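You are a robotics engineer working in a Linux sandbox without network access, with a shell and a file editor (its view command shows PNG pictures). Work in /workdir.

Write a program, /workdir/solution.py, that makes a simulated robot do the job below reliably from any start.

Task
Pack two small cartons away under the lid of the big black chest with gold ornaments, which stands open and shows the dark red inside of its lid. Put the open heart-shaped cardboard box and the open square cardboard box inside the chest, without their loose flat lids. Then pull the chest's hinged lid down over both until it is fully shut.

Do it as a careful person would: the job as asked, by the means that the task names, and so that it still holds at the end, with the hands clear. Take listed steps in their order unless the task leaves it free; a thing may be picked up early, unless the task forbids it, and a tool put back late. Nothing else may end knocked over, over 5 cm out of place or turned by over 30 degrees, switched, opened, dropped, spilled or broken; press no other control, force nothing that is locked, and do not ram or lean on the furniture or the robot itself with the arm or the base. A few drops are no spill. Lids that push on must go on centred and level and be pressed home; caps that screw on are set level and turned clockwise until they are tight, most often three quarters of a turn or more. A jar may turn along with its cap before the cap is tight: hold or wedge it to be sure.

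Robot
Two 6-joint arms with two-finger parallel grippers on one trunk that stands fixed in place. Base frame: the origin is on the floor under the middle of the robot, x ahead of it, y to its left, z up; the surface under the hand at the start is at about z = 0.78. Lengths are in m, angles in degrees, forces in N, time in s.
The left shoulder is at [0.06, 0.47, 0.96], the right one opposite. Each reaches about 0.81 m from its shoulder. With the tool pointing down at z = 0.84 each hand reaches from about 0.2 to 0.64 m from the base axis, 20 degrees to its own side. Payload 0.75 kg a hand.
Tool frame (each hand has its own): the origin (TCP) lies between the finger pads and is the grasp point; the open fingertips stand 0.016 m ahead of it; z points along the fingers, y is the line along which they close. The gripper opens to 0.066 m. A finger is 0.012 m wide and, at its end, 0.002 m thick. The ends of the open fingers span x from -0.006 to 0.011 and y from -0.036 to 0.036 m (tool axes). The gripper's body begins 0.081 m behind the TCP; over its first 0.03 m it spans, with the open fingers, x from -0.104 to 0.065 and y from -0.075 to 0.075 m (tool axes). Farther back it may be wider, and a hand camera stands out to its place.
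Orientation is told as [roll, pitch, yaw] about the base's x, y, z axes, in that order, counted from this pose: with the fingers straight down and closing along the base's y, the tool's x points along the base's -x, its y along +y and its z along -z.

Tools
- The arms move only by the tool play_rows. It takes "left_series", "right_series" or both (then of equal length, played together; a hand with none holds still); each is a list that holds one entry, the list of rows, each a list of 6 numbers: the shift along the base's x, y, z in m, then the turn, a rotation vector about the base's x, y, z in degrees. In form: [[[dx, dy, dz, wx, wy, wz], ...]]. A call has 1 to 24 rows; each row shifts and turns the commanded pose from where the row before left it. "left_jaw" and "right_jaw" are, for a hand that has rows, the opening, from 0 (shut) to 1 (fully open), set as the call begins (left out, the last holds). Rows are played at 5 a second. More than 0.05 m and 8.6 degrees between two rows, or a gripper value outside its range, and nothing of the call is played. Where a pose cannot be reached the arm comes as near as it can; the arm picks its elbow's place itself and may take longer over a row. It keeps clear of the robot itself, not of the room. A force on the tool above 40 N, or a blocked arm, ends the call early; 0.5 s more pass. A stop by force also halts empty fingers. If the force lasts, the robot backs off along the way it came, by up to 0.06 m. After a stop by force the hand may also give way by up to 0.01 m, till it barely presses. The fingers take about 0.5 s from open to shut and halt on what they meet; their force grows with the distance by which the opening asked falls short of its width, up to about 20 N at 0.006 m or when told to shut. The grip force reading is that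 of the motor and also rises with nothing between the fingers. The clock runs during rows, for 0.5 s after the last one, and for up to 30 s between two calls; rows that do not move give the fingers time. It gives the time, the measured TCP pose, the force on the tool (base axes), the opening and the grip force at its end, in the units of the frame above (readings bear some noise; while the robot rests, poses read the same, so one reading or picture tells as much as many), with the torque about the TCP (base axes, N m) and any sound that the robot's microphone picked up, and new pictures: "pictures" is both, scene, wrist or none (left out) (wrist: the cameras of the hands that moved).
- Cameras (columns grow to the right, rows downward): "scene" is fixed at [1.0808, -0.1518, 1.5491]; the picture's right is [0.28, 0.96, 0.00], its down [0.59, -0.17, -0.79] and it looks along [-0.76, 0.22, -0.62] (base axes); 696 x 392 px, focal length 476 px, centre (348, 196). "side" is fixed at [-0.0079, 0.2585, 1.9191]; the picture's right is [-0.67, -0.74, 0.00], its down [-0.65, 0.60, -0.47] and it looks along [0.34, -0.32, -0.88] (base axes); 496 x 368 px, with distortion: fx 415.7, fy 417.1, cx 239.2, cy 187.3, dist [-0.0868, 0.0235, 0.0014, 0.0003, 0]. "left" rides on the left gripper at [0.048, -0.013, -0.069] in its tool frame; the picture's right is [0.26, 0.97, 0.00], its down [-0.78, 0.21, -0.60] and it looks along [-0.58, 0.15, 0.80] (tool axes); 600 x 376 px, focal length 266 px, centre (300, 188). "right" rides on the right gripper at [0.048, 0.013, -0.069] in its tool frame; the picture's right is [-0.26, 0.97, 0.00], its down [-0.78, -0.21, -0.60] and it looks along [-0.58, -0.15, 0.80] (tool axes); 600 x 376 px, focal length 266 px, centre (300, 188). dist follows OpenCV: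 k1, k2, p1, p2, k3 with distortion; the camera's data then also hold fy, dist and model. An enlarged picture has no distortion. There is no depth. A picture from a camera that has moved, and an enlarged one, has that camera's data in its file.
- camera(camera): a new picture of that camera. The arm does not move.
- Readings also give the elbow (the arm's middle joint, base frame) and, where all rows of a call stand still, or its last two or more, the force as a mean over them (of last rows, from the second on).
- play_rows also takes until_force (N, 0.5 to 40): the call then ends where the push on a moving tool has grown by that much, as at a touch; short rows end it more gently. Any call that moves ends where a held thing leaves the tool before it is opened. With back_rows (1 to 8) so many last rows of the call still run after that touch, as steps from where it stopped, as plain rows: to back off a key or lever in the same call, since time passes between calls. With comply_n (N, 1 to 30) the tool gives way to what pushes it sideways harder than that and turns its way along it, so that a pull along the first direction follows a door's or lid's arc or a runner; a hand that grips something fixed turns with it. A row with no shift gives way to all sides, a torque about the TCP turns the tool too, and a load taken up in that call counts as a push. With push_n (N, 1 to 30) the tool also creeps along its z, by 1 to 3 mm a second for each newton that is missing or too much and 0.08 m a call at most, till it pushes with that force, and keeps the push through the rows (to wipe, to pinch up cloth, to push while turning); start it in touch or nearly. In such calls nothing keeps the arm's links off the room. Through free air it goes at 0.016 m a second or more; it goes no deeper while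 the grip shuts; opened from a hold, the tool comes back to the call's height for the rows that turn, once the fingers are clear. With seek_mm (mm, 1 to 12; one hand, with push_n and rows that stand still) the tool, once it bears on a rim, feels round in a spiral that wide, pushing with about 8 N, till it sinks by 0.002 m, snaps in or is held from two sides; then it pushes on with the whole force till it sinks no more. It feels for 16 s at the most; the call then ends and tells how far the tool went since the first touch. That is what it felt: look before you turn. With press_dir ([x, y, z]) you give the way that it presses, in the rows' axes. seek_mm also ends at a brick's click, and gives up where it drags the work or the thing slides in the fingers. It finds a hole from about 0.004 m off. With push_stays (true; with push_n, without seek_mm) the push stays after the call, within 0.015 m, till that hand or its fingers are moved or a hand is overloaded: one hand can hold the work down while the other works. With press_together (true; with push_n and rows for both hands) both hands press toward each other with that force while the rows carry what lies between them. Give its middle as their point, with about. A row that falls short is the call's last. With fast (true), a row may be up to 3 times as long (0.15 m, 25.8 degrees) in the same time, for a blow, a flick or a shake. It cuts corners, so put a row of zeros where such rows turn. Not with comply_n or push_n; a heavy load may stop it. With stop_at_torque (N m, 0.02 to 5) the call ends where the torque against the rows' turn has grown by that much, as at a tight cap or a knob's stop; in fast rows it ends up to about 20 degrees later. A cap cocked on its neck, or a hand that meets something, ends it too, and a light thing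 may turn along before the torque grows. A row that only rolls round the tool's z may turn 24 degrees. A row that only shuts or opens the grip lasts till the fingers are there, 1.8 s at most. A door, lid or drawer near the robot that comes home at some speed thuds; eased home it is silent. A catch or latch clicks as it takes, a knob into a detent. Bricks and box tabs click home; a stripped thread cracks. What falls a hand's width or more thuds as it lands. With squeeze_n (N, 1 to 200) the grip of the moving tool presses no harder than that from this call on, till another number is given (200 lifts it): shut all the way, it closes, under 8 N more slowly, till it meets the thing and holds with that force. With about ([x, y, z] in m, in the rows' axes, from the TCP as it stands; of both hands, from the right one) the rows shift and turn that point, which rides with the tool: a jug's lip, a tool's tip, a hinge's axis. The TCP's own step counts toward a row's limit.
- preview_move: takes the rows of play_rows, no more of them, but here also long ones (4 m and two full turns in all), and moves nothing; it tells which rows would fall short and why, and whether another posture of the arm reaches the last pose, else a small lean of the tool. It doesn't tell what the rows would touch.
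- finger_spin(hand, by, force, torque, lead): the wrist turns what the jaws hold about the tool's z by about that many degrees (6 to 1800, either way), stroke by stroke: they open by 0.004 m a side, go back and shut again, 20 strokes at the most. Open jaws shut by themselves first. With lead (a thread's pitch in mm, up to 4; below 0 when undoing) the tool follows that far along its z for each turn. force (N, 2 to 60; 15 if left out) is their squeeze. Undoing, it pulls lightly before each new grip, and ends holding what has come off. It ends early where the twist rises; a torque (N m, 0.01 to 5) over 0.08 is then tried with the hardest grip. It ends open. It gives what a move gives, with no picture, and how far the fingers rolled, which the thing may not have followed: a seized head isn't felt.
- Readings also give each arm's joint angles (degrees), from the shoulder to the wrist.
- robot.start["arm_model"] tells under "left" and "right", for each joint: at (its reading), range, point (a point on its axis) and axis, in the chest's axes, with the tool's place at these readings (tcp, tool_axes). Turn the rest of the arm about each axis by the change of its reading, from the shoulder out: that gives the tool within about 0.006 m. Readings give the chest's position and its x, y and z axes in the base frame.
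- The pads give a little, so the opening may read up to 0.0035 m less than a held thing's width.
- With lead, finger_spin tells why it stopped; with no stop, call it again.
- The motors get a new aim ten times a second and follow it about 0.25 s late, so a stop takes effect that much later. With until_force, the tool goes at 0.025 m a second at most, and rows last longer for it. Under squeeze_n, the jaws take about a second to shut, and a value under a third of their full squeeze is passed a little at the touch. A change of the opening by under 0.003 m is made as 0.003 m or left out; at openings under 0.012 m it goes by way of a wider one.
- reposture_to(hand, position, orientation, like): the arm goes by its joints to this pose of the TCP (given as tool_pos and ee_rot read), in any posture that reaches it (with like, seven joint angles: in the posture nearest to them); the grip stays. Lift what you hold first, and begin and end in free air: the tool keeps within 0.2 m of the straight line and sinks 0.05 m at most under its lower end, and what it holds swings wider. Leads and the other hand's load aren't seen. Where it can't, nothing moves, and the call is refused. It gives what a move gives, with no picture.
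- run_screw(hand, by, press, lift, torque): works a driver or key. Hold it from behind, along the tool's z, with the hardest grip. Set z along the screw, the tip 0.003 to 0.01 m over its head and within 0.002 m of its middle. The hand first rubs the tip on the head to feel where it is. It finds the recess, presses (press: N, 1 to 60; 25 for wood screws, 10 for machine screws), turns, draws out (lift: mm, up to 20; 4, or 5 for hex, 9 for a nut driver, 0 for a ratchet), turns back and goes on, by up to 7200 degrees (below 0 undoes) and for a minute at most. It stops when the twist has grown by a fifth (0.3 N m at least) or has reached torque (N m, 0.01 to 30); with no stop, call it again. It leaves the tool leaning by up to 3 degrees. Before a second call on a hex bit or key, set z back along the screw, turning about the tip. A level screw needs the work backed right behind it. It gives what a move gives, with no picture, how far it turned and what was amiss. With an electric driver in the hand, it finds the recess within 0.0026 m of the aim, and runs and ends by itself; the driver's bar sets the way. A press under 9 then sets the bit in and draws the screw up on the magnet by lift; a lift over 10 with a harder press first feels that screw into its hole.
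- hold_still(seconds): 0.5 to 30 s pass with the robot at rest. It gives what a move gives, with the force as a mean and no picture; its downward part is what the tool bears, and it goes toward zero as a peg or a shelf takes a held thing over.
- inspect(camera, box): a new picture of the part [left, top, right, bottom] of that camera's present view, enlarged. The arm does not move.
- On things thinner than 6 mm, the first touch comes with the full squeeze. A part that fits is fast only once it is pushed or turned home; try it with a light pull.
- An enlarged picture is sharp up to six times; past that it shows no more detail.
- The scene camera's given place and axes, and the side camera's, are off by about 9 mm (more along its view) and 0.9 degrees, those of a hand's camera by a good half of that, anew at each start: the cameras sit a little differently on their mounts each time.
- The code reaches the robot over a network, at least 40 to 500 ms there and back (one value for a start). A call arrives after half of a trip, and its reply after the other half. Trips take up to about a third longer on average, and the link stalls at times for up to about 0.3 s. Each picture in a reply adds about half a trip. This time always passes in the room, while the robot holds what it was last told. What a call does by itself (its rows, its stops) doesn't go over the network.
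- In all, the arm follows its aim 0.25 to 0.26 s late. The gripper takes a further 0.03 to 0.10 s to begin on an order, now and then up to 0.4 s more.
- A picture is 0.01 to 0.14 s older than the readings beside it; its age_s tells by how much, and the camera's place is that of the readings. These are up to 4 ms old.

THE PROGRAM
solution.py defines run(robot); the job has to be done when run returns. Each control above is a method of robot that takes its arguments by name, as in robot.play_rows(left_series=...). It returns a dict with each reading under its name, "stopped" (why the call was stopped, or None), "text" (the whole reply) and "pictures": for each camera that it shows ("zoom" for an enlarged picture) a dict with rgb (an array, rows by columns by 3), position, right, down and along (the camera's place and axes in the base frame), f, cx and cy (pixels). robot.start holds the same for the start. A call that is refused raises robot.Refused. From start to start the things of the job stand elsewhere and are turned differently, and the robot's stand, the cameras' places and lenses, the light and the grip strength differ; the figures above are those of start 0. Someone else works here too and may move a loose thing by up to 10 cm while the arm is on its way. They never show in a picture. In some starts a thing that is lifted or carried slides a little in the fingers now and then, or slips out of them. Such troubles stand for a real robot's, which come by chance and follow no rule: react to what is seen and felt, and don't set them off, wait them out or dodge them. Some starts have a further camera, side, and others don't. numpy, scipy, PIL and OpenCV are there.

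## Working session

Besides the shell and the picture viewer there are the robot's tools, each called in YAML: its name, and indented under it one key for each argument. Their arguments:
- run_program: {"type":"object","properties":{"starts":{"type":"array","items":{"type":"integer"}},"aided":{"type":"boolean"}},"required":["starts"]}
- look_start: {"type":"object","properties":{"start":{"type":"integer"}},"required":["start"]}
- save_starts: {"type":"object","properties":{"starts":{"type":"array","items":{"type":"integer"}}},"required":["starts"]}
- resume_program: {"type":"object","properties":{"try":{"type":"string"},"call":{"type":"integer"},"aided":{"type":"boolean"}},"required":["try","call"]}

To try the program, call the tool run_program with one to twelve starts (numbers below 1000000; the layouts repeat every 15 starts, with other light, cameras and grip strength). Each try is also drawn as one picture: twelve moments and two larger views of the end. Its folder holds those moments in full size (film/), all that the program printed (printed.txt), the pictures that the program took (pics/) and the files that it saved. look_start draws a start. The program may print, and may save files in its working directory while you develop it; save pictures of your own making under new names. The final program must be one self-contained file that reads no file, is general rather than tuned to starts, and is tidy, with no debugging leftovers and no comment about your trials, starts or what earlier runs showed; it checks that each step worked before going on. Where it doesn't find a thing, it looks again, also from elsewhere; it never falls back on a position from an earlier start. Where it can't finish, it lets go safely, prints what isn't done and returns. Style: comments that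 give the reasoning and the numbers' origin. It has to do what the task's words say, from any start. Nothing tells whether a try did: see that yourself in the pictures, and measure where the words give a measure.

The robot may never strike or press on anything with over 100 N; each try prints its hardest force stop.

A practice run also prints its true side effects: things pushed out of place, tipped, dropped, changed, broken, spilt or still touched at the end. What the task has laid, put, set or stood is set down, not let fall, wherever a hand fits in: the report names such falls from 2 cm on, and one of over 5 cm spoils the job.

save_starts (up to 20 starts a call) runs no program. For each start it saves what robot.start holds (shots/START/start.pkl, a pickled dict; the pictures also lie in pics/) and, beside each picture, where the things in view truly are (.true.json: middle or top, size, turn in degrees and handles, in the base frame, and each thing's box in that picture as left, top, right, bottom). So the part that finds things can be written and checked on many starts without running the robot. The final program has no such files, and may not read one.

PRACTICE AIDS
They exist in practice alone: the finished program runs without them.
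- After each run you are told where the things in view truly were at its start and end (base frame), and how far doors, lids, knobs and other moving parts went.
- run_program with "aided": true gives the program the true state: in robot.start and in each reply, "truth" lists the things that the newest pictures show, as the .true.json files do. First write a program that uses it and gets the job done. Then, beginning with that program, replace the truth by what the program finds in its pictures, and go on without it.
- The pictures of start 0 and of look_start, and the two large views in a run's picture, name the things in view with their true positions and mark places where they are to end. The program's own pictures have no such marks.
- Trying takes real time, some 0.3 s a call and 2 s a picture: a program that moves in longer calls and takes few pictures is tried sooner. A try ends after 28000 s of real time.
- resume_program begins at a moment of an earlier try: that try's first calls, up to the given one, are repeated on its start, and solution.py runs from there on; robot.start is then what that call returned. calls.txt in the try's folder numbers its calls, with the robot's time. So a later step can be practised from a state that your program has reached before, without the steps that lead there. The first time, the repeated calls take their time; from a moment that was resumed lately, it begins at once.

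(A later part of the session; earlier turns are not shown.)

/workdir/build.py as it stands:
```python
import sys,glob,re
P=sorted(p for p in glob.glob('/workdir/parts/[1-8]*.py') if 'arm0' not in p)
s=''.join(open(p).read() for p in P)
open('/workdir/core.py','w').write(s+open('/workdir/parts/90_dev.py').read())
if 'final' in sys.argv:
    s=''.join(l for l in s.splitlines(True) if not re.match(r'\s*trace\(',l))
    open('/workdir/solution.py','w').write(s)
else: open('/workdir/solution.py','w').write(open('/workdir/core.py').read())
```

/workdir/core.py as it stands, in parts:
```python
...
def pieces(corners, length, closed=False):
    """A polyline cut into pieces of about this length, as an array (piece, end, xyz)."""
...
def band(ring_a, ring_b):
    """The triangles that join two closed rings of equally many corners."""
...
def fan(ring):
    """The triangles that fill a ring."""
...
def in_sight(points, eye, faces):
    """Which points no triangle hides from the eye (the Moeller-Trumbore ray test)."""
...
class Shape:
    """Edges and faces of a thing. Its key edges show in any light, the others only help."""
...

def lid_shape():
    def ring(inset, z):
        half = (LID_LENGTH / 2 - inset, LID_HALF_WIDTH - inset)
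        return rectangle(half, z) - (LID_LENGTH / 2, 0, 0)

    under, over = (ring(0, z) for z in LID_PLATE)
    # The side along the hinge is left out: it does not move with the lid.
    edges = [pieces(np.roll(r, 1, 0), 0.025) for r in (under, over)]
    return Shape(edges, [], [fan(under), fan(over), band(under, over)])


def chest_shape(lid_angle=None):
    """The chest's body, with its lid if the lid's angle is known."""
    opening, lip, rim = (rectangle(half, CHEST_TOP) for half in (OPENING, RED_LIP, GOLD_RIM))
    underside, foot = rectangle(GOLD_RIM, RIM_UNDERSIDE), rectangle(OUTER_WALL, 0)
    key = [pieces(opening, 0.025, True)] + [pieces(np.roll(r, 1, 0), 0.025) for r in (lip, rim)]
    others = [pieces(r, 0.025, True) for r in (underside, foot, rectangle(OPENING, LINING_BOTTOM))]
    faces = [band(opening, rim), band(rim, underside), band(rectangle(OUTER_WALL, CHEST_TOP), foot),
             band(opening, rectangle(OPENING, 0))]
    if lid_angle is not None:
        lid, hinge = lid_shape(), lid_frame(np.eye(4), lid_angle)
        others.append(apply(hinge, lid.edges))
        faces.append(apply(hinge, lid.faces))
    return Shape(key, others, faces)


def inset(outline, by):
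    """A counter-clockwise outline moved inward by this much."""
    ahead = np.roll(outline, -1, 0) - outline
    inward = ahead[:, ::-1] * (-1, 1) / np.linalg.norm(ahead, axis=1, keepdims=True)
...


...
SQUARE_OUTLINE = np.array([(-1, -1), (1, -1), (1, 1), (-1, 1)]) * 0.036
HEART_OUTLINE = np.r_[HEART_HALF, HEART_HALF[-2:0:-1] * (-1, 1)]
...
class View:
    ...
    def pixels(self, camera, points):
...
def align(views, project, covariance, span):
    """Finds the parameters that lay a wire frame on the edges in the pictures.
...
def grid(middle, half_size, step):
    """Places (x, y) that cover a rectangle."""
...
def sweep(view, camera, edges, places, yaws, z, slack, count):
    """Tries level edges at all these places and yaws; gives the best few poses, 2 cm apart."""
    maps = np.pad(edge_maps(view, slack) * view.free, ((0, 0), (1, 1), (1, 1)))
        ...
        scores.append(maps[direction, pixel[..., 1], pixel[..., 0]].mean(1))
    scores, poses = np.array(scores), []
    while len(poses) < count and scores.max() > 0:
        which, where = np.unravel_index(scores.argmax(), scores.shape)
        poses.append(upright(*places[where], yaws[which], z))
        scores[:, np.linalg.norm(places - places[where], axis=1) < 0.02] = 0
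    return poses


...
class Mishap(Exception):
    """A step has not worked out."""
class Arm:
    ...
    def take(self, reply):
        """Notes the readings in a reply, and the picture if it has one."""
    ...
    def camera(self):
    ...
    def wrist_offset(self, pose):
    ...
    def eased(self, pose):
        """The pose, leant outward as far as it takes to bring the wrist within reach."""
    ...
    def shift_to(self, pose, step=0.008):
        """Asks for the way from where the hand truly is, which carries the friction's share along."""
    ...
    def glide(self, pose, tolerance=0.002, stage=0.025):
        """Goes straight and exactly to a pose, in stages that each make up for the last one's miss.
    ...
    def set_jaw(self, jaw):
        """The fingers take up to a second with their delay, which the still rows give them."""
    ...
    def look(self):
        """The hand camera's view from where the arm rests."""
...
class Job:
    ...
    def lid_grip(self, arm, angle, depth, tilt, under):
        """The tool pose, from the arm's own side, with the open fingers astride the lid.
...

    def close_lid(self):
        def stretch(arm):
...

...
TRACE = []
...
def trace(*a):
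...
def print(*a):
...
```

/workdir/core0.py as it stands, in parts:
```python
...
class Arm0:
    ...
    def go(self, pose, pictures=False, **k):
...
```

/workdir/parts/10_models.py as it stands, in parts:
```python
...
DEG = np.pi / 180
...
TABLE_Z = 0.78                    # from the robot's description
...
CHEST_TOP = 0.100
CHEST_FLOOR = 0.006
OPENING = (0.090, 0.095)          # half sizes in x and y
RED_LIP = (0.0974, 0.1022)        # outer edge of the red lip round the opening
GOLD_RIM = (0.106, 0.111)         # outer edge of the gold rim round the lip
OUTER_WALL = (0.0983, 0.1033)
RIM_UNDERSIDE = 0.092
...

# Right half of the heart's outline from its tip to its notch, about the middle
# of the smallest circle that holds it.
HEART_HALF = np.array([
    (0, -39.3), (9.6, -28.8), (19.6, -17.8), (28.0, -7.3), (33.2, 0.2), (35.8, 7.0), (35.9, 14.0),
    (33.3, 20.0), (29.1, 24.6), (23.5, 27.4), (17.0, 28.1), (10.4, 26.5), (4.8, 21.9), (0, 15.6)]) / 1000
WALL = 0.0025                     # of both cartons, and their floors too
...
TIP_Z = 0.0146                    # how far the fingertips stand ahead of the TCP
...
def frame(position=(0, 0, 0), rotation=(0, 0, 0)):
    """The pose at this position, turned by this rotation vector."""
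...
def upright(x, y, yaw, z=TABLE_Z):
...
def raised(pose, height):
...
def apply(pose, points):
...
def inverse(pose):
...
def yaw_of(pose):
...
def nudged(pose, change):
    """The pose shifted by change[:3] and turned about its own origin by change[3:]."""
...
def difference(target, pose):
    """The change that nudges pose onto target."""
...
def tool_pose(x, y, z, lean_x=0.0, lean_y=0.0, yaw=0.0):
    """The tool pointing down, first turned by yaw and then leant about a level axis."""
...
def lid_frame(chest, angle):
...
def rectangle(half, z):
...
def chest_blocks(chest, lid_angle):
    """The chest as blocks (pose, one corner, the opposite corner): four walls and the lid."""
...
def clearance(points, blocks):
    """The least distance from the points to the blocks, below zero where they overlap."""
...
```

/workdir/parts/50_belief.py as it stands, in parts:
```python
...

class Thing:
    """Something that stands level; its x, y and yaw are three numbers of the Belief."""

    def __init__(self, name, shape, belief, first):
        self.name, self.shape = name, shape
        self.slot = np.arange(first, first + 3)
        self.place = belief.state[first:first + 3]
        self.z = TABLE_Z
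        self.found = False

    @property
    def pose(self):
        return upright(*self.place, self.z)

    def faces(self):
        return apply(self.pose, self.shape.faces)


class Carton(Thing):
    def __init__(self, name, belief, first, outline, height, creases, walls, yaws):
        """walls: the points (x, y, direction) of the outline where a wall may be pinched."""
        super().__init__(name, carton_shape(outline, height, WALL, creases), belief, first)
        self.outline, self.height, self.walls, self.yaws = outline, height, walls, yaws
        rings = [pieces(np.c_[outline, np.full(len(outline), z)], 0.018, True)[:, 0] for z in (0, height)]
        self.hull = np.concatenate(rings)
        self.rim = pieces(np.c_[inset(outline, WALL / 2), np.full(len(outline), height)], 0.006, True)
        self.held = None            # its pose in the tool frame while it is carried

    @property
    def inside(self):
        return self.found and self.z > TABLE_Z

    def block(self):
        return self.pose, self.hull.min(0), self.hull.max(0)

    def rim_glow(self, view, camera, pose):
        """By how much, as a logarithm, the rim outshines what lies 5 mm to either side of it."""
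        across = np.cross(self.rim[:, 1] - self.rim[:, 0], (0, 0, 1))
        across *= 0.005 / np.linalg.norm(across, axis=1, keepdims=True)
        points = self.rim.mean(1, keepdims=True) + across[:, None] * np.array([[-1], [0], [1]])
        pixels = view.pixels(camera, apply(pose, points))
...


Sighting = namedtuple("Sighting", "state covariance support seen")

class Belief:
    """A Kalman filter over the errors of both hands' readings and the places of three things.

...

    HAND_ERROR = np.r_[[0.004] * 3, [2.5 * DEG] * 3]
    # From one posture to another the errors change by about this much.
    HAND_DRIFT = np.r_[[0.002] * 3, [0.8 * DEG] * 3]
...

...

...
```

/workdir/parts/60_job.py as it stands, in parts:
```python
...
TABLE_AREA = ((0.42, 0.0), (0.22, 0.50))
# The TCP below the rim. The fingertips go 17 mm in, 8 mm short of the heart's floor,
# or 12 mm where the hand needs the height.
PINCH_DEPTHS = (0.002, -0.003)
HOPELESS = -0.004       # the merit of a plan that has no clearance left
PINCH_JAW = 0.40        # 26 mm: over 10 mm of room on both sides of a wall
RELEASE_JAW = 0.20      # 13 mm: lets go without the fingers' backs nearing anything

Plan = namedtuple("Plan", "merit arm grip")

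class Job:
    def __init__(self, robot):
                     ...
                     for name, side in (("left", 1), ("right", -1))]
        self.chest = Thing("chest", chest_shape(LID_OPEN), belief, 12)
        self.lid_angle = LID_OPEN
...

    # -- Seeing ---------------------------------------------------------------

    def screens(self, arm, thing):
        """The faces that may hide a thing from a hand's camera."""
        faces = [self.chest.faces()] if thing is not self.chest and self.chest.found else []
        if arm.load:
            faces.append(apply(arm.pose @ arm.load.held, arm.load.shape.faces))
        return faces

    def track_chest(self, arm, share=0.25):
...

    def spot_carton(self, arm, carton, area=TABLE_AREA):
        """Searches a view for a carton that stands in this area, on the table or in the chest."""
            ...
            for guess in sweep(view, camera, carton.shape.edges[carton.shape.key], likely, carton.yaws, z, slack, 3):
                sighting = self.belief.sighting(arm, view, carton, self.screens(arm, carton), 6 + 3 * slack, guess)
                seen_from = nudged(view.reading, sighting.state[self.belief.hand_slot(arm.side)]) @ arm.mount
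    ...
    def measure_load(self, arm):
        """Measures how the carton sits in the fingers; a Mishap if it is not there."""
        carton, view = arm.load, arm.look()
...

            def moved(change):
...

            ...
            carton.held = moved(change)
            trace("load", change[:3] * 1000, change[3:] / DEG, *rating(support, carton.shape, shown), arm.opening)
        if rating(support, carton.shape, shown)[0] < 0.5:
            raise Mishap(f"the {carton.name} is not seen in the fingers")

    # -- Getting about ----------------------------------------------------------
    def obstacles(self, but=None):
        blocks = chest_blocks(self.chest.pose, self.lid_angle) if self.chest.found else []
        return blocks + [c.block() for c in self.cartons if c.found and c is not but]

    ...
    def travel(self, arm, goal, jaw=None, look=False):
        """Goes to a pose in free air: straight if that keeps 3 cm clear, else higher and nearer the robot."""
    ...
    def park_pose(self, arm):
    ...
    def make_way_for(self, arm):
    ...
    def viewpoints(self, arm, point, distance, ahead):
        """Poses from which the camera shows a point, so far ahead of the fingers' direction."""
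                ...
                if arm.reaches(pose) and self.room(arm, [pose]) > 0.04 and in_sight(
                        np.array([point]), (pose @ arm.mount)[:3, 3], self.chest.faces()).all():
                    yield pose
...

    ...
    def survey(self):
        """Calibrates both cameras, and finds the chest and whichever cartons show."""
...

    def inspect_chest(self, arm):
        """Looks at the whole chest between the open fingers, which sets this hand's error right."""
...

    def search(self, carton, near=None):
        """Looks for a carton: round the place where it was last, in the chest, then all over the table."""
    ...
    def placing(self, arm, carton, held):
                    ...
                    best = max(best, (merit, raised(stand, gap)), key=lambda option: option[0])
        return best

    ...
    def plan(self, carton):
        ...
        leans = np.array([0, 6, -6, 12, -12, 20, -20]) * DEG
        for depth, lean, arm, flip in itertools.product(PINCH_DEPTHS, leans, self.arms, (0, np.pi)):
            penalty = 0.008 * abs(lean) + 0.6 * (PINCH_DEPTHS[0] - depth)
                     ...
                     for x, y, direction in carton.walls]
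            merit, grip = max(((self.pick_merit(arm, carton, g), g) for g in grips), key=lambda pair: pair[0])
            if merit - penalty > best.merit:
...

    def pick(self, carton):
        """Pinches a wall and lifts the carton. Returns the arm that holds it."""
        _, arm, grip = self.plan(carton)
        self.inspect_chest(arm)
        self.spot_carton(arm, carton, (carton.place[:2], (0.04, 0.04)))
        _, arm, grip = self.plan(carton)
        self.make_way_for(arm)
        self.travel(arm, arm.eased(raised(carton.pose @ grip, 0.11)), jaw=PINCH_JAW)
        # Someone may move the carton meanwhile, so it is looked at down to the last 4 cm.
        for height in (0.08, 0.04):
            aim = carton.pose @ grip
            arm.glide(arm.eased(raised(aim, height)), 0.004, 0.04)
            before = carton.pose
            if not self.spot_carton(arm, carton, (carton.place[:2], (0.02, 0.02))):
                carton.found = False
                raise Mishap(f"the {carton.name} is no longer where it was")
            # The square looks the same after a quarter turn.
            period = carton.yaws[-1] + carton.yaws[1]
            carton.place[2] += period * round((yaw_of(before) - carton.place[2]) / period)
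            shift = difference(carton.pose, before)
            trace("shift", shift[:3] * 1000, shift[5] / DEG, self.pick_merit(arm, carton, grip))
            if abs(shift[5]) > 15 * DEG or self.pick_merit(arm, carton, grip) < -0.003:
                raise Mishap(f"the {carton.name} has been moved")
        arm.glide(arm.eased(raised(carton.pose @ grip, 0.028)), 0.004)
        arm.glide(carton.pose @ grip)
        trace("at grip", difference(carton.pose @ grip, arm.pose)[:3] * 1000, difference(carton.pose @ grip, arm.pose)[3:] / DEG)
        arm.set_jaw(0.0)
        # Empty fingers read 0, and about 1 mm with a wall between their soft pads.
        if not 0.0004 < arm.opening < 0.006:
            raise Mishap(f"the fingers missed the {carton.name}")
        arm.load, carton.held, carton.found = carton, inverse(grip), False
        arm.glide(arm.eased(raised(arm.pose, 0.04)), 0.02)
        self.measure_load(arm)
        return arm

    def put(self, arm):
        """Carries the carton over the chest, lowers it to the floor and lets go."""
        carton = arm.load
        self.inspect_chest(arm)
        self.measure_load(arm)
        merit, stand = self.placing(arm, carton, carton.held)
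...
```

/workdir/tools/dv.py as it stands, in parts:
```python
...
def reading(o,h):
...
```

```bash
cd /workdir && cat > tools/ed.py <<'E'
def sub(path,a,b):
    path='/workdir/parts/'+path; s=open(path).read(); assert s.count(a)==1,(path,a,s.count(a)); open(path,'w').write(s.replace(a,b))
def between(path,a,b,new):
    """replaces from the start of a up to (not including) b"""
    path='/workdir/parts/'+path; s=open(path).read(); assert s.count(a)==1,(path,a,s.count(a)); i=s.index(a); j=len(s) if b is None else s.index(b,i); open(path,'w').write(s[:i]+new+s[j:])
E
python - <<'E'
import sys; sys.path.insert(0,'/workdir/tools')
from ed import *
between('10_models.py','OUTER_WALL = ','# Right half of the heart','''OUTER_WALL = (0.0987, 0.1035)
RIM_UNDERSIDE = 0.0924
LINING_BOTTOM = 0.088             # the red lining reaches down to here
WALL_FRAME = (0.0103, 0.0785)     # a gold line on each wall: its margin, and the height of its top

# The lid's frame lies on the hinge: -x runs to its free edge, z out of its top.
HINGE = (0.098, 0.0, 0.100)
LID_LENGTH = 0.195
LID_HALF_WIDTH = 0.1015
# The red plate, the block on it and that block's cap: half sizes, and the height of each one's top.
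LID_LAYERS = (((LID_LENGTH / 2, LID_HALF_WIDTH), 0.0047), ((0.0770, 0.0745), 0.0366), ((0.0812, 0.0796), 0.0427))
CAP_PANEL = (0.0740, 0.0724)      # the black panel inside the cap's gold border
LID_HEIGHT = 0.048                # with the ornament in the middle of the cap
LID_OPEN = 100 * DEG

''')
between('20_shapes.py','def lid_shape():','def inset(','''def lid_shape():
    edges, faces, bottom = [], [], 0.0
    for half, top in LID_LAYERS:
        under, over = (rectangle(half, z) - (LID_LENGTH / 2, 0, 0) for z in (bottom, top))
        edges += [pieces(ring, 0.025, True) for ring in (under, over)]
        faces += [fan(under), fan(over), band(under, over)]
        bottom = top
    edges.append(pieces(rectangle(CAP_PANEL, bottom) - (LID_LENGTH / 2, 0, 0), 0.025, True))
    return Shape(edges, [], faces)


def chest_shape():
    """The chest without its lid."""
    opening, lip, rim = (rectangle(half, CHEST_TOP) for half in (OPENING, RED_LIP, GOLD_RIM))
    underside, foot = rectangle(GOLD_RIM, RIM_UNDERSIDE), rectangle(OUTER_WALL, 0)
    # The side along the hinge is left out of the key edges: the lid covers it.
    key = [pieces(opening, 0.025, True)] + [pieces(np.roll(r, 1, 0), 0.025) for r in (lip, rim)]
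    others = [pieces(r, 0.025, True) for r in (underside, foot, rectangle(OPENING, LINING_BOTTOM))]
    margin, top = WALL_FRAME
    for a, b in zip(foot, np.roll(foot, -1, 0)):
        along = (b - a) / np.linalg.norm(b - a) * margin
        line = np.array([a + along, b - along, b - along, a + along]) + np.outer((margin, margin, top, top), (0, 0, 1))
        others += [pieces(line, 0.035, True), pieces([a, a + (0, 0, RIM_UNDERSIDE)], 0.03)]
    faces = [band(opening, rim), band(rim, underside), band(rectangle(OUTER_WALL, CHEST_TOP), foot),
             band(opening, rectangle(OPENING, 0))]
    return Shape(key, others, faces)


''')
between('50_belief.py','class Thing:','class Carton(Thing):','''class Thing:
    """Something that stands level. Its x, y and yaw are numbers of the Belief."""

    DRIFT = np.array([0.001, 0.001, 0.3 * DEG])     # allowed between two pictures
    SPREAD = np.array([0.03, 0.03, 8 * DEG])        # of a new guess

    def __init__(self, name, shape, belief, first):
        self.name, self.shape, self.key = name, shape, shape.key
        self.slot = first + np.arange(len(self.DRIFT))
        self.place = belief.state[first:first + len(self.DRIFT)]
        self.z = TABLE_Z
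        self.found = False

    @property
    def pose(self):
        return upright(*self.place[:3], self.z)

    def edges(self, place, z):
        return apply(upright(*place, z), self.shape.edges)

    def faces(self, place, z):
        return apply(upright(*place, z), self.shape.faces)


class Chest(Thing):
    """Its fourth number is the lid's angle."""

    DRIFT = np.r_[Thing.DRIFT, 0.2 * DEG]
    SPREAD = np.r_[Thing.SPREAD, 4 * DEG]

    def __init__(self, belief, first):
        super().__init__("chest", chest_shape(), belief, first)
        self.lid = lid_shape()
        self.key = np.r_[self.key, np.zeros(len(self.lid.edges), bool)]

    @property
    def lid_angle(self):
        return self.place[3]

    def edges(self, place, z):
        return np.r_[super().edges(place[:3], z), apply(lid_frame(upright(*place[:3], z), place[3]), self.lid.edges)]

    def faces(self, place, z):
        return np.r_[super().faces(place[:3], z), apply(lid_frame(upright(*place[:3], z), place[3]), self.lid.faces)]


''')
between('50_belief.py','    # From one posture to another',None,'''    # From one posture to a like one the errors change by about the first amount,
    # and by the second more for each quarter turn of the fingers' direction.
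    HAND_DRIFT = np.r_[[0.002] * 3, [0.8 * DEG] * 3]
    TURN_DRIFT = np.r_[[0.010] * 3, [2.5 * DEG] * 3]

    def __init__(self):
        self.state = np.zeros(22)
        self.covariance = np.diag(np.r_[self.HAND_ERROR, self.HAND_ERROR, np.ones(10)] ** 2)
        self.directions = {1: np.array([0, 0, -1.0]), -1: np.array([0, 0, -1.0])}

    @staticmethod
    def hand_slot(side):
        return slice(0, 6) if side > 0 else slice(6, 12)

    def sighting(self, arm, thing, screens, span, guess=None, z=None):
        """Fits a thing to a hand's view, starting from where it is believed to be.

        The numbers that a guess gives (the others being NaN) are taken afresh from
        it. screens are faces of other things that may hide it. Nothing is changed yet.
        """
        view, state, covariance = arm.look(), self.state.copy(), self.covariance.copy()
        slots = np.r_[np.arange(len(state))[self.hand_slot(arm.side)], thing.slot]
        turn = np.linalg.norm(view.reading[:3, 2] - self.directions[arm.side]) / np.sqrt(2)
        covariance[slots, slots] += np.r_[np.hypot(self.HAND_DRIFT, turn * self.TURN_DRIFT), thing.DRIFT] ** 2
        if guess is not None:
            given = np.isfinite(guess)
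            fresh = thing.slot[given]
            state[fresh], covariance[fresh, :], covariance[:, fresh] = np.array(guess)[given], 0, 0
            covariance[fresh, fresh] = thing.SPREAD[given] ** 2
        z = thing.z if z is None else z
        faces = np.concatenate([thing.faces(state[thing.slot], z), *screens])
        shown = in_sight(thing.edges(state[thing.slot], z).mean(1), arm.camera[:3, 3], faces)
        if not (shown & thing.key).any():
            return Sighting(arm, state, covariance, 0.0, 0.0)

        def project(view, change):
            numbers = state[slots] + change
            return view.pixels(nudged(view.reading, numbers[:6]) @ arm.mount, thing.edges(numbers[6:], z)[shown])

        before = covariance[np.ix_(slots, slots)]
        change, after, support = align([view], project, before, span + int(30 * turn))
        gain = covariance[:, slots] @ np.linalg.inv(before)
        return Sighting(arm, state + gain @ change, covariance - gain @ (before - after) @ gain.T,
                        *rating(support, thing.key, shown))

    def accept(self, sighting):
        self.state[:], self.covariance = sighting.state, sighting.covariance
        self.directions[sighting.arm.side] = sighting.arm.reading[:3, 2]


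def rating(support, key, shown):
    """How well the edges in sight are borne out, and what share of the key edges is in sight."""
    seen = np.isfinite(support)
    weight = seen * np.where(key[shown], 1.0, 0.5)
    return np.nansum(support * weight) / max(weight.sum(), 1), (seen & key[shown]).sum() / key.sum()


''')
sub('50_belief.py','"state covariance support seen"','"arm state covariance support seen"')
sub('50_belief.py','''        self.held = None            # its pose in the tool frame while it is carried
''','''        self.held = None            # its pose in the tool frame while it is carried
''')
sub('35_find.py','gives the best few poses, 2 cm apart','gives the best few (x, y, yaw), 2 cm apart')
sub('35_find.py','''    scores, poses = np.array(scores), []
    while len(poses) < count''','''    scores, best = np.array(scores), []
    while len(best) < count''')
sub('35_find.py','poses.append(upright(*places[where], yaws[which], z))','best.append((*places[where], yaws[which]))')
sub('35_find.py','    return poses','    return best')

J='60_job.py'
between(J,'# The TCP below the rim.','HOPELESS','''# How far the fingertips go down a wall, each with what it counts against a plan, as
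# clearance. 22 mm stops 3.5 mm short of the heart's floor and outlasts two long
# slides; less is taken only where the hand needs the height over the chest's rim.
HOLDS = ((0.022, 0.0), (0.017, 0.002), (0.012, 0.007))
SHORT_HOLD = 0.008      # with less, one more slide may take the carton out of the fingers
''')
between(J,'        self.chest = Thing(','    # -- Seeing','''        self.chest = Chest(belief, 12)
        # The heart is pinched on one of its two straight sides, near its centre of weight.
        (x, y), (dx, dy) = HEART_HALF[2:4].mean(0), HEART_HALF[3] - HEART_HALF[2]
        slope = np.arctan2(dy, dx)
        self.cartons = [
            Carton("heart-shaped box", belief, 16, HEART_OUTLINE, 0.028, (0, len(HEART_HALF) - 1),
                   [(x, y, slope), (-x, y, -slope)], np.arange(0, 360, 12) * DEG),
            Carton("square box", belief, 19, SQUARE_OUTLINE, 0.035, range(4),
                   [(0.036 * np.sin(a), -0.036 * np.cos(a), a) for a in np.arange(4) * 90 * DEG],
                   np.arange(0, 90, 9) * DEG)]

''')
between(J,'    def screens(','    def spot_carton(','''    def sight(self, arm, thing, span, guess=None, z=None):
        """Fits a thing to a hand's view, leaving out what the chest or the hand's load hides."""
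        screens = [self.chest.faces(self.chest.place, TABLE_Z)] if thing is not self.chest else []
        if arm.load:
            screens.append(apply(arm.pose @ arm.load.held, arm.load.shape.faces))
        return self.belief.sighting(arm, thing, screens, span, guess, z)

    def track_chest(self, arm, share=0.2, lid_angles=(np.nan,)):
        """Fits the chest where it is believed to be, its lid at the believed angle or one of these.

        Tells whether it is there, or None if less than this share of its rim is in sight.
        """
        sightings = [self.sight(arm, self.chest, 30, (np.nan, np.nan, np.nan, angle)) for angle in lid_angles]
        best = max(sightings, key=lambda s: s.support)
        trace("track chest", best.support, best.seen, best.state[self.belief.hand_slot(arm.side)] * np.r_[[1000] * 3, [1 / DEG] * 3], best.state[12:14], best.state[14:16] / DEG)
        if best.seen < share:
            return None
        # Clutter bears out about 0.4 of any wire frame, the chest itself 0.65 and more.
        if best.support > 0.55:
            self.belief.accept(best)
        return best.support > 0.55

    def spot_chest(self, arm):
        """Searches a view for the chest, standing anywhere and open toward the robot."""
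        shape = self.chest.shape
        guesses = sweep(arm.look(), arm.camera, shape.edges[shape.key], grid((0.45, 0), (0.18, 0.30), 0.006),
                        np.arange(-40, 41, 4) * DEG, TABLE_Z, 2, 4)
        sightings = [self.sight(arm, self.chest, 20, (*guess, LID_OPEN)) for guess in guesses]
        best = max(sightings, key=lambda s: (s.support - 0.4) * s.seen, default=None)
        trace("spot chest", *[(s.support, s.seen) for s in sightings])
        if best is None or best.support < 0.6 or best.seen < 0.5:
            return False
        self.belief.accept(best)
        self.chest.found = True
        return True

''')
sub(J,'sighting = self.belief.sighting(arm, view, carton, self.screens(arm, carton), 6 + 3 * slack, guess)','sighting = self.sight(arm, carton, 6 + 3 * slack, guess, z)')
sub(J,'''*rating(support, carton.shape, shown), arm.opening)
        if rating(support, carton.shape, shown)[0] < 0.5:
            raise Mishap(f"the {carton.name} is not seen in the fingers")
''','''*rating(support, carton.key, shown), arm.opening)
        if rating(support, carton.key, shown)[0] < 0.5:
            raise Mishap(f"the {carton.name} is not seen in the fingers")
        return carton.height - apply(inverse(carton.held), (0, 0, TIP_Z))[2]
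''')
sub(J,'''"""Measures how the carton sits in the fingers; a Mishap if it is not there."""''','''"""Measures how the carton sits in the fingers, and gives how far they reach down its wall."""''')
sub(J,'chest_blocks(self.chest.pose, self.lid_angle)','chest_blocks(self.chest.pose, self.chest.lid_angle)')
sub(J,'''        if arm.load:
            # A carton covers one side of the picture, so the point is put on the other.
            target[1] -= 0.3 * distance * np.sign(arm.load.held[1, 3])
''','')
sub(J,'self.chest.faces()).all():','self.chest.faces(self.chest.place, TABLE_Z)).all():')
between(J,'    def inspect_chest(','    def search(','''    def inspect_chest(self, arm, lid_angles=(np.nan,)):
        """Looks at the whole chest between the open fingers, which sets this hand's error right."""
        middle = apply(self.chest.pose, (0, 0, CHEST_TOP))
        for pose in itertools.islice(self.viewpoints(arm, middle, 0.36, 30 * DEG), 3):
            self.travel(arm, pose, jaw=1.0, look=True)
            if self.track_chest(arm, 0.2, lid_angles) or self.spot_chest(arm):
                return
        raise Mishap("the chest is not seen")

''')
between(J,'        for depth, lean, arm, flip in','            merit, grip = max(','''        for (hold, penalty), lean, arm, flip in itertools.product(HOLDS, leans, self.arms, (0, np.pi)):
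            penalty += 0.008 * abs(lean)
            grips = [upright(x, y, direction, carton.height - hold) @ tool_pose(0, WALL / 2, 0, yaw=flip)
                     @ frame(rotation=(0, lean, 0)) @ frame((0, 0, -TIP_Z)) for x, y, direction in carton.walls]
''')
between(J,'    def pick(self',None,'''    def pick(self, carton):
        """Pinches a wall and lifts the carton. Returns the arm that holds it."""
        _, arm, grip = self.plan(carton)
        self.inspect_chest(arm)
        self.spot_carton(arm, carton, (carton.place[:2], (0.04, 0.04)))
        _, arm, grip = self.plan(carton)
        self.make_way_for(arm)
        self.travel(arm, arm.eased(raised(carton.pose @ grip, 0.11)), jaw=PINCH_JAW)
        # Someone may move the carton meanwhile, so it is looked at till the fingertips are just over its rim.
        for height in (0.08, 0.05, 0.03):
            arm.glide(arm.eased(raised(carton.pose @ grip, height)), 0.004, 0.04)
            before = carton.pose
            if not self.spot_carton(arm, carton, (carton.place[:2], (0.02, 0.02))):
                carton.found = False
                raise Mishap(f"the {carton.name} is no longer where it was")
            # The square looks the same after a quarter turn.
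            period = carton.yaws[-1] + carton.yaws[1]
            carton.place[2] += period * round((yaw_of(before) - carton.place[2]) / period)
            shift = difference(carton.pose, before)
            trace("shift", shift[:3] * 1000, shift[5] / DEG, self.pick_merit(arm, carton, grip))
            if abs(shift[5]) > 15 * DEG or self.pick_merit(arm, carton, grip) < -0.003:
                raise Mishap(f"the {carton.name} has been moved")
        if np.linalg.norm(shift[:2]) > 0.003:
            arm.glide(arm.eased(raised(carton.pose @ grip, height)), 0.003)
        arm.glide(carton.pose @ grip)
        trace("at grip", difference(carton.pose @ grip, arm.pose)[:3] * 1000, difference(carton.pose @ grip, arm.pose)[3:] / DEG)
        arm.set_jaw(0.0)
        # Empty fingers read 0, and about 1 mm with a wall between their soft pads.
        if not 0.0004 < arm.opening < 0.006:
            carton.found = False
            raise Mishap(f"the fingers missed the {carton.name}")
        arm.load, carton.held, carton.found = carton, inverse(grip), False
        for height in (0.04, CARRY_HEIGHT):
            arm.glide(arm.eased(raised(carton.pose @ inverse(carton.held), height)), 0.02, 0.06)
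            if self.measure_load(arm) < SHORT_HOLD:
                raise Mishap(f"the {carton.name} has slid too far down the fingers")
        return arm

    def set_down(self, arm, stand, heights):
        """Lowers the load onto stand(), measuring it at these heights as it may slide, and lets go."""
        carton = arm.load

        def aim(height):
            return arm.eased(raised(stand() @ inverse(carton.held), height))

        for height in heights:
            arm.glide(aim(height), 0.004)
            self.measure_load(arm)
        arm.glide(aim(0.0))
        trace("at floor", difference(aim(0), arm.pose)[:3] * 1000, difference(aim(0), arm.pose)[3:] / DEG)
        if arm.pose[2, 3] > aim(0.015)[2, 3]:
            raise Mishap(f"the {carton.name} does not come down")
        arm.set_jaw(RELEASE_JAW)
        placed = arm.pose @ carton.held
        arm.load = None
        carton.place[:] = *placed[:2, 3], yaw_of(placed)
        arm.glide(arm.eased(raised(arm.pose, 0.12)), 0.02, 0.03)

    def put(self, arm):
        """Carries the carton over the chest by the shortest way and sets it on its floor."""
        carton = arm.load
        merit, stand = self.placing(arm, carton, carton.held)
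        if stand is None:
            raise Mishap(f"there is no room for the {carton.name}")
        trace("placing", merit, stand[:3, 3], yaw_of(stand) / DEG)

        def aim(height):
            return arm.eased(raised(self.chest.pose @ stand @ inverse(carton.held), height))

        self.travel(arm, aim(CARRY_HEIGHT - CHEST_FLOOR), look=True)
        self.measure_load(arm)
        # Fingers and load leave little of the chest in sight, but enough to tell if it has been moved.
        if self.track_chest(arm, 0.08) is False:
            raise Mishap("the chest is not where it was")
        arm.glide(aim(CHEST_TOP + 0.01), 0.004)
        self.measure_load(arm)
        self.track_chest(arm, 0.08)
        self.set_down(arm, lambda: self.chest.pose @ stand, (0.04, 0.014))
        self.track_chest(arm, 0.08)
        self.spot_carton(arm, carton, (carton.place[:2], (0.02, 0.02)))

    def recover(self, arm):
        """After a mishap: brings the hand into free air, and what it holds back to where it stood."""
        carton = arm.load
        if carton and arm.opening < 0.0004:
            print(f"The {carton.name} has slipped out of the fingers.")
            carton.place[:2] = (arm.pose @ carton.held)[:2, 3]
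            arm.load = None
        elif carton:
            above = arm.eased(raised(carton.pose @ inverse(carton.held), CARRY_HEIGHT))
            if np.linalg.norm(above[:2, 3] - arm.pose[:2, 3]) > 0.03:
                arm.glide(arm.eased(raised(arm.pose, above[2, 3] - arm.pose[2, 3])), 0.02, 0.03)
                self.travel(arm, above)
            self.set_down(arm, lambda: carton.pose, (0.014,))
        if arm.pose[2, 3] < TABLE_Z + 0.16:
            arm.set_jaw(max(arm.jaw, RELEASE_JAW))
            arm.glide(arm.eased(raised(arm.pose, TABLE_Z + 0.18 - arm.pose[2, 3])), 0.02, 0.03)

    def pack(self, carton):
        for _ in range(6):
            try:
                for arm in self.arms:
                    self.recover(arm)
                if not carton.found:
                    self.search(carton, carton.place[:2].copy() if carton.place.any() else None)
                if carton.inside:
                    print(f"The {carton.name} stands in the chest.")
                    return
                self.put(self.pick(carton))
            except Mishap as mishap:
                print(f"Trying again: {mishap}.")
        raise Mishap(f"the {carton.name} could not be packed")

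''')
sub(J,'''RELEASE_JAW = 0.20      # 13 mm: lets go without the fingers' backs nearing anything
''','''RELEASE_JAW = 0.20      # 13 mm: lets go without the fingers' backs nearing anything
CARRY_HEIGHT = 0.14     # of a carton's bottom: 4 cm over the rim, for the arm's sag and a slide
''')
between('70_lid.py','    def close_lid(',None,'''    def straddle_lid(self, arm):
        """Brings the open fingers astride the standing lid from its side."""
        angle = self.chest.lid_angle
        # Coming from in front keeps the hand off the things that stand behind the chest.
        self.travel(arm, self.lid_grip(arm, angle - 25 * DEG, -0.09, 0, LID_PLAY), jaw=1.0)
        self.travel(arm, self.lid_grip(arm, angle, -0.07, 0, LID_PLAY), look=True)
        # Lying sideways, the hand is up to 2 cm from where it is read, so it is measured anew, twice.
        for depth in (-0.03, PULL_DEPTH):
            if not self.track_chest(arm, 0.1):
                raise Mishap("the chest is not seen from the side")
            arm.glide(self.lid_grip(arm, self.chest.lid_angle, depth, 0, LID_PLAY), 0.003)

    def lower_lid(self, arm):
        """Pulls the lid forward till it rests on the lower finger, lowers it and slips that finger out."""
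        start = self.chest.lid_angle / DEG
        for degrees in [d for d in (start - 4, 90, 80, 70, 60, 50, 40, 30, 20, 10, 4) if d <= start - 4]:
            # The hinge holds the lid down to about 70 degrees. From there on the upper finger is idle.
            share = np.clip((60 - degrees) / 40, 0, 1)
            depth = PULL_DEPTH + share * (REST_DEPTH - PULL_DEPTH)
            pose = self.lid_grip(arm, degrees * DEG, depth, share * REST_TILT, LID_PLAY * (degrees > 60))
            arm.shift_to(pose)
            trace("lid", degrees, difference(pose, arm.pose)[:3] * 1000, difference(pose, arm.pose)[3:] / DEG)
            if degrees in (50, 30, 10):
                self.track_chest(arm, 0.05, [(degrees + 1) * DEG])
        # The finger stays just off the rim, as it would drag the chest along. If it comes
        # to rest higher than asked it may be touching, and is raised by as much again.
        gap = 0.003
        arm.shift_to(self.lid_grip(arm, 0, REST_DEPTH, REST_TILT, -gap), 0.003)
        for depth in (REST_DEPTH - 0.006, 0.006, 0.0, -0.008):
            above = arm.pose[2, 3] - self.lid_grip(arm, 0, depth, REST_TILT, -gap)[2, 3]
            gap += 2 * above if above > 0.0015 else 0
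            trace("lid out", depth, above * 1000, gap * 1000, arm.opening)
            arm.shift_to(self.lid_grip(arm, 0, depth, REST_TILT, -gap), 0.002)
        arm.glide(self.lid_grip(arm, 0, -0.07, REST_TILT, -0.03), 0.02)

    def close_lid(self):
        def stretch(arm):
            return np.linalg.norm(arm.wrist_offset(self.lid_grip(arm, self.chest.lid_angle, PULL_DEPTH, 0, LID_PLAY)))

        arm = min(self.arms, key=stretch)
        self.inspect_chest(arm)
        self.straddle_lid(arm)
        self.lower_lid(arm)
        if self.track_chest(arm, 0.05, [0.0]) and abs(self.chest.lid_angle) < 2 * DEG:
            print("The lid is shut.")
        self.travel(arm, self.park_pose(arm))


LID_GRIP_RADIUS = 0.15
LID_PLAY = 0.012
PULL_DEPTH = 0.036
REST_DEPTH = 0.018
REST_TILT = 22 * DEG


def run(robot):
    job = Job(robot)
    try:
        job.survey()
        for carton in job.cartons:
            job.pack(carton)
        job.close_lid()
    except Mishap as mishap:
        print(f"Not done: {mishap}.")


''')
E
python build.py && cat > tools/tside.py <<'E'
"""Tracks the chest through the logged views of a run's lid phase with the present core."""
from dv import *
from grab import grab
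import core; from core import *
class R: pass
S=[('013_start33','right',{91:100,94:None,98:None,109:61,112:41,114:31,117:11,131:0}),
   ('014_start35','left',{93:100,96:None,100:None,111:61,114:41,116:31}),
   ('014_start34','right',{75:100,78:None,82:None,93:61,96:41,98:31,101:11,115:0}),
   ('014_start42','left',{78:100,81:None,85:None})]
for run,h,cs in S:
    G=grab(run); L=load(run); r=R(); r.start=L[0][2]; J=Job(r); a=J.arms[h=='right']; core.TRACE.clear()
    for k,(c,ang) in enumerate(cs.items()):
        if (c,h) not in G: print('no',c); continue
        o=G[c,h]
        if k==0:
            idx=np.r_[0:15,16:22]; J.belief.state[idx]=o['state']; J.belief.covariance[np.ix_(idx,idx)]=o['cov']; J.chest.found=True
        a.mount=o['mount']; a.take(L[c][2]); t=time.time(); J.track_chest(a,0.05,[np.nan if ang is None else ang*DEG]); print(run[-2:],c,core.TRACE[-1][5:],round(time.time()-t,1))
E
python tools/tside.py
```

```text
33 91 track chest 0.789 0.620 [ 1.71  0.3  -5.05 -0.54 -0.04 -1.84] [ 0.419 -0.005] [ -0.44 101.96] 0.1
33 94 track chest 0.746 0.747 [-4.51  7.56 -6.74 -1.61  1.23  0.05] [ 0.419 -0.005] [ -0.57 100.61] 0.3
33 98 track chest 0.724 0.380 [-4.72  7.2  -6.92 -1.37  1.14 -0.1 ] [ 0.419 -0.005] [ -0.51 100.27] 0.1
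33 109 track chest 0.682 0.025 [-5.19  6.59 -6.37 -0.81  0.67 -0.34] [ 0.419 -0.005] [-0.58 60.53] 0.1
33 112 track chest 0.721 0.114 [-5.35  6.68 -6.67 -1.35  0.67 -0.18] [ 0.419 -0.005] [-0.6  41.69] 0.1
33 114 track chest 0.720 0.076 [-5.22  6.61 -7.14 -1.45  0.56 -0.25] [ 0.419 -0.005] [-0.6  33.04] 0.1
33 117 track chest 0.725 0.101 [-5.09  6.27 -6.69 -1.2   0.52 -0.4 ] [ 0.419 -0.005] [-0.61 13.85] 0.1
33 131 track chest 0.776 0.215 [-4.94  7.05 -5.91 -1.56  0.6  -0.33] [ 0.419 -0.005] [-0.63   0.008] 0.1
35 93 track chest 0.812 0.823 [ 3.21 -4.52 -2.41  1.   -4.34 -5.07] [0.423 0.098] [ -0.45 100.32] 0.1
35 96 track chest 0.749 0.329 [ -5.32 -14.82 -12.6    4.82  -4.03  -2.06] [0.423 0.099] [ -0.35 100.14] 0.3
35 100 track chest 0.777 0.278 [ -7.18 -15.03 -13.68   4.89  -4.34  -1.72] [0.423 0.099] [ -0.25 100.11] 0.1
35 111 track chest 0.347 0.139 [ -6.73 -13.32 -16.85   4.44  -4.45  -2.06] [0.423 0.099] [-0.02 58.06] 0.1
35 114 track chest 0.667 0.101 [-13.07  -8.32 -14.83   3.82  -5.43  -1.77] [0.424 0.099] [ 0.8  35.21] 0.1
35 116 track chest 0.692 0.190 [-13.17  -6.82 -15.13   3.58  -5.87  -2.13] [0.424 0.099] [ 0.92 26.94] 0.1
34 75 track chest 0.755 0.823 [-0.32 -0.75  1.11  2.47 -0.25 -4.31] [ 0.473 -0.052] [  0.02 100.49] 0.1
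34 78 track chest 0.752 0.392 [ 5.75 -4.86  5.04  0.24  4.49 -2.51] [ 0.473 -0.052] [  0.03 100.15] 0.4
34 82 track chest 0.759 0.291 [ 5.71 -5.18  5.27  0.41  4.59 -2.38] [ 0.473 -0.052] [  0.03 100.11] 0.1
34 93 track chest 0.277 0.076 [ 3.12 -7.6   4.99  0.98  5.6  -3.33] [ 0.473 -0.052] [-0.27 61.95] 0.1
34 96 track chest 0.728 0.177 [ 4.09 -4.04  3.07  0.24  3.76 -3.39] [ 0.473 -0.052] [ 0.22 43.36] 0.1
34 98 track chest 0.756 0.139 [ 4.64 -3.38  2.99 -0.06  3.8  -3.64] [ 0.473 -0.052] [ 0.27 34.88] 0.1
34 101 track chest 0.752 0.152 [ 4.93 -3.78  2.25  0.27  3.66 -4.15] [ 0.473 -0.052] [ 0.3  15.11] 0.1
34 115 track chest 0.807 0.253 [ 4.76 -3.51  0.63 -0.    3.25 -4.21] [ 0.473 -0.052] [ 0.4   -0.005] 0.1
42 78 track chest 0.767 0.823 [ 1.07  2.02 -1.45 -2.04  0.99 -2.38] [0.476 0.049] [ -0.96 100.54] 0.1
42 81 track chest 0.659 0.278 [17.6   9.95 11.87 -3.3  -0.6   1.3 ] [0.476 0.049] [ -1.   100.52] 0.3
42 85 track chest 0.676 0.228 [17.14  9.73 11.52 -3.27 -0.37  1.23] [0.476 0.049] [ -0.93 100.61] 0.1
```

run_program:
  starts: [45,50,57,49]

```text
start 45: the program ran to its end; ended at 277 s after 151 calls; force stops 0; side effects: none; picture: runs/015_start45/film.png
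truly, at the start (base frame, m): heart box middle [0.373, 0.155, 0.794], turned 76.0 degrees; black chest top [0.42, -0.05, 0.786], turned -90.0 degrees; square box middle [0.482, -0.262, 0.797], turned 107.0 degrees; black chest lid middle [0.558, -0.05, 0.973], turned to 100.0 degrees (shut 0.0, open 100.0); black chest middle [0.42, -0.05, 0.83], turned -90.0 degrees
truly, at the end (base frame, m): heart box middle [0.375, -0.006, 0.8], turned -30.0 degrees; black chest top [0.42, -0.05, 0.786], turned -90.0 degrees; square box middle [0.449, -0.075, 0.803], turned 60.0 degrees; black chest lid middle [0.42, -0.05, 0.904], turned to -0.0 degrees (shut 0.0, open 100.0); blank film middle [0.365, -0.66, 0.78], its own corners [[0.47, -0.512, 0.78], [0.26, -0.512, 0.78], [0.26, -0.808, 0.78], [0.47, -0.809, 0.78]], 100% lying open; palette middle [0.55, 0.445, 0.786], turned -87.0 degrees
truly, parts that move: black chest lid turns from 0 (shut) to 100 (open) degrees: 100 at the start, -0 to 100 on the way, -0 at the end; plant spray bottle trigger turns from 0 (shut) to 20 (open) degrees: -0 at the start, -0 to -0 on the way, -0 at the end; printer tray slides from 0 (shut) to 348 (open) mm: 0 at the start, 0 to 0 on the way, 0 at the end; lamp switch turns from -11 (shut) to 11 (open) degrees: 11 at the start, 11 to 11 on the way, 11 at the end; lamp arm turns from 0 (shut) to 80 (open) degrees: 0 at the start, 0 to 0 on the way, 0 at the end
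The heart-shaped box stands in the chest.
Trying again: the square box is no longer where it was.
The square box stands in the chest.
The lid is shut.

start 50: the program ran to its end; ended at 266 s after 131 calls; force stops 0; side effects: none; picture: runs/015_start50/film.png
truly, at the start (base frame, m): heart box middle [0.48, 0.283, 0.794], turned 126.0 degrees; black chest top [0.42, 0.1, 0.786], turned -90.0 degrees; square box middle [0.321, -0.155, 0.797], turned 28.0 degrees; black chest lid middle [0.558, 0.1, 0.973], turned to 100.0 degrees (shut 0.0, open 100.0); black chest middle [0.42, 0.1, 0.83], turned -90.0 degrees; blank film middle [0.365, -0.51, 0.78], its own corners [[0.47, -0.362, 0.78], [0.26, -0.362, 0.78], [0.26, -0.658, 0.78], [0.47, -0.659, 0.78]], 100% lying open; power key middle [0.55, -0.532, 0.831], slid to -0.0 (shut 0.0, open 0.002)
truly, at the end (base frame, m): heart box middle [0.445, 0.153, 0.8], turned -151.0 degrees; square box middle [0.424, 0.066, 0.803], turned 0.0 degrees; black chest lid middle [0.42, 0.099, 0.904], turned to -0.0 degrees (shut 0.0, open 100.0); blank film middle [0.365, -0.51, 0.78], its own corners [[0.47, -0.362, 0.78], [0.26, -0.362, 0.78], [0.26, -0.658, 0.78], [0.47, -0.659, 0.78]], 100% lying open; power key middle [0.55, -0.532, 0.831], slid to -0.0 (shut 0.0, open 0.002); ink pad middle [0.54, 0.425, 0.787], turned -90.0 degrees; palette middle [0.55, 0.595, 0.786], turned -87.0 degrees; print key middle [0.62, -0.532, 0.831], slid to -0.0 (shut 0.0, open 0.002)
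truly, parts that move: black chest lid turns from 0 (shut) to 100 (open) degrees: 100 at the start, -0 to 100 on the way, -0 at the end; power key slides from 0 (shut) to 2 (open) mm: -0 at the start, -0 to -0 on the way, -0 at the end; plant spray bottle trigger turns from 0 (shut) to 20 (open) degrees: -0 at the start, -0 to -0 on the way, -0 at the end; printer tray slides from 0 (shut) to 348 (open) mm: 0 at the start, 0 to 0 on the way, 0 at the end; print key slides from 0 (shut) to 2 (open) mm: -0 at the start, -0 to -0 on the way, -0 at the end
The heart-shaped box stands in the chest.
The square box stands in the chest.
The lid is shut.

start 57: the program ran to its end; ended at 99 s after 45 calls; force stops 0; side effects: none; picture: runs/015_start57/film.png
truly, at the start (base frame, m): heart box middle [0.415, 0.301, 0.794], turned -149.0 degrees; black chest top [0.47, 0.05, 0.786], turned -90.0 degrees; square box middle [0.521, -0.177, 0.797], turned -54.0 degrees; black chest lid middle [0.608, 0.05, 0.973], turned to 100.0 degrees (shut 0.0, open 100.0); blank film middle [0.415, -0.56, 0.78], its own corners [[0.52, -0.412, 0.78], [0.31, -0.412, 0.78], [0.31, -0.708, 0.78], [0.52, -0.709, 0.78]], 100% lying open; black chest middle [0.47, 0.05, 0.83], turned -90.0 degrees
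truly, at the end (base frame, m): heart box middle [0.439, 0.104, 0.8], turned 166.0 degrees; square box middle [0.521, -0.177, 0.797], turned -54.0 degrees; black chest lid middle [0.608, 0.05, 0.973], turned to 100.0 degrees (shut 0.0, open 100.0); black chest middle [0.47, 0.05, 0.83], turned -90.0 degrees; ink pad middle [0.59, 0.375, 0.787], turned -90.0 degrees; ink pad lid middle [0.74, 0.235, 0.783], turned 0.0 degrees; rubber stamp middle [0.66, 0.355, 0.814], turned -90.0 degrees; ochre paint pot middle [0.84, 0.085, 0.81], turned -90.0 degrees; water jar middle [0.835, 0.185, 0.83], turned -90.0 degrees; flat brush middle [0.83, 0.008, 0.89], turned -158.0 degrees; blank film middle [0.415, -0.56, 0.78], its own corners [[0.52, -0.412, 0.78], [0.31, -0.412, 0.78], [0.31, -0.708, 0.78], [0.52, -0.709, 0.78]], 100% lying open; brush pot middle [0.845, -0.015, 0.83], turned -90.0 degrees; rose sculpture middle [0.828, 0.352, 0.849], turned -90.0 degrees; round brush middle [0.843, -0.042, 0.889], turned -17.0 degrees; pot lid middle [0.681, 0.454, 0.814], turned -90.0 degrees; black paint pot middle [0.681, 0.454, 0.798], turned -90.0 degrees
truly, parts that move: black chest lid turns from 0 (shut) to 100 (open) degrees: 100 at the start, 100 to 100 on the way, 100 at the end; plant spray bottle trigger turns from 0 (shut) to 20 (open) degrees: -0 at the start, -0 to -0 on the way, -0 at the end
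Trying again: the left hand does not follow.
Trying again: the left hand does not follow.
Trying again: the left hand does not follow.
Trying again: the left hand does not follow.
Trying again: the left hand does not follow.
Trying again: the left hand does not follow.
Not done: the heart-shaped box could not be packed.

start 49: the program ran to its end; ended at 385 s after 177 calls; force stops 1, the hardest at 40 N; side effects: none; picture: runs/015_start49/film.png
truly, at the start (base frame, m): heart box middle [0.481, 0.249, 0.794], turned 164.0 degrees; black chest top [0.47, -0.05, 0.786], turned -90.0 degrees; square box middle [0.439, -0.335, 0.797], turned -80.0 degrees; black chest lid middle [0.608, -0.05, 0.973], turned to 100.0 degrees (shut 0.0, open 100.0); black chest middle [0.47, -0.05, 0.83], turned -90.0 degrees
truly, at the end (base frame, m): heart box middle [0.459, 0.004, 0.8], turned -150.0 degrees; black chest top [0.47, -0.05, 0.786], turned -90.0 degrees; square box middle [0.497, -0.086, 0.803], turned -30.0 degrees; black chest lid middle [0.47, -0.05, 0.904], turned to -0.0 degrees (shut 0.0, open 100.0); blank film middle [0.415, -0.66, 0.78], its own corners [[0.52, -0.512, 0.78], [0.31, -0.512, 0.78], [0.31, -0.808, 0.78], [0.52, -0.809, 0.78]], 100% lying open
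truly, parts that move: black chest lid turns from 0 (shut) to 100 (open) degrees: 100 at the start, -0 to 100 on the way, -0 at the end; printer tray slides from 0 (shut) to 348 (open) mm: 0 at the start, 0 to 0 on the way, 0 at the end; plant spray bottle trigger turns from 0 (shut) to 20 (open) degrees: -0 at the start, -0 to -0 on the way, -0 at the end; print key slides from 0 (shut) to 2 (open) mm: -0 at the start, -0 to -0 on the way, -0 at the end; print head slides from 0 (shut) to 210 (open) mm: 0 at the start, 0 to 0 on the way, 0 at the end; printer lid turns from 0 (shut) to 105 (open) degrees: -0 at the start, -0 to -0 on the way, -0 at the end; lamp arm turns from 0 (shut) to 80 (open) degrees: 0 at the start, 0 to 0 on the way, 0 at the end
The heart-shaped box stands in the chest.
Trying again: a move was stopped (stopped in row 3 (right hand): the force on the tool passed its limit at 40 N (the readings are from after the stop); the commanded pose is now the measured one).
The square box stands in the chest.
The lid is shut.
```

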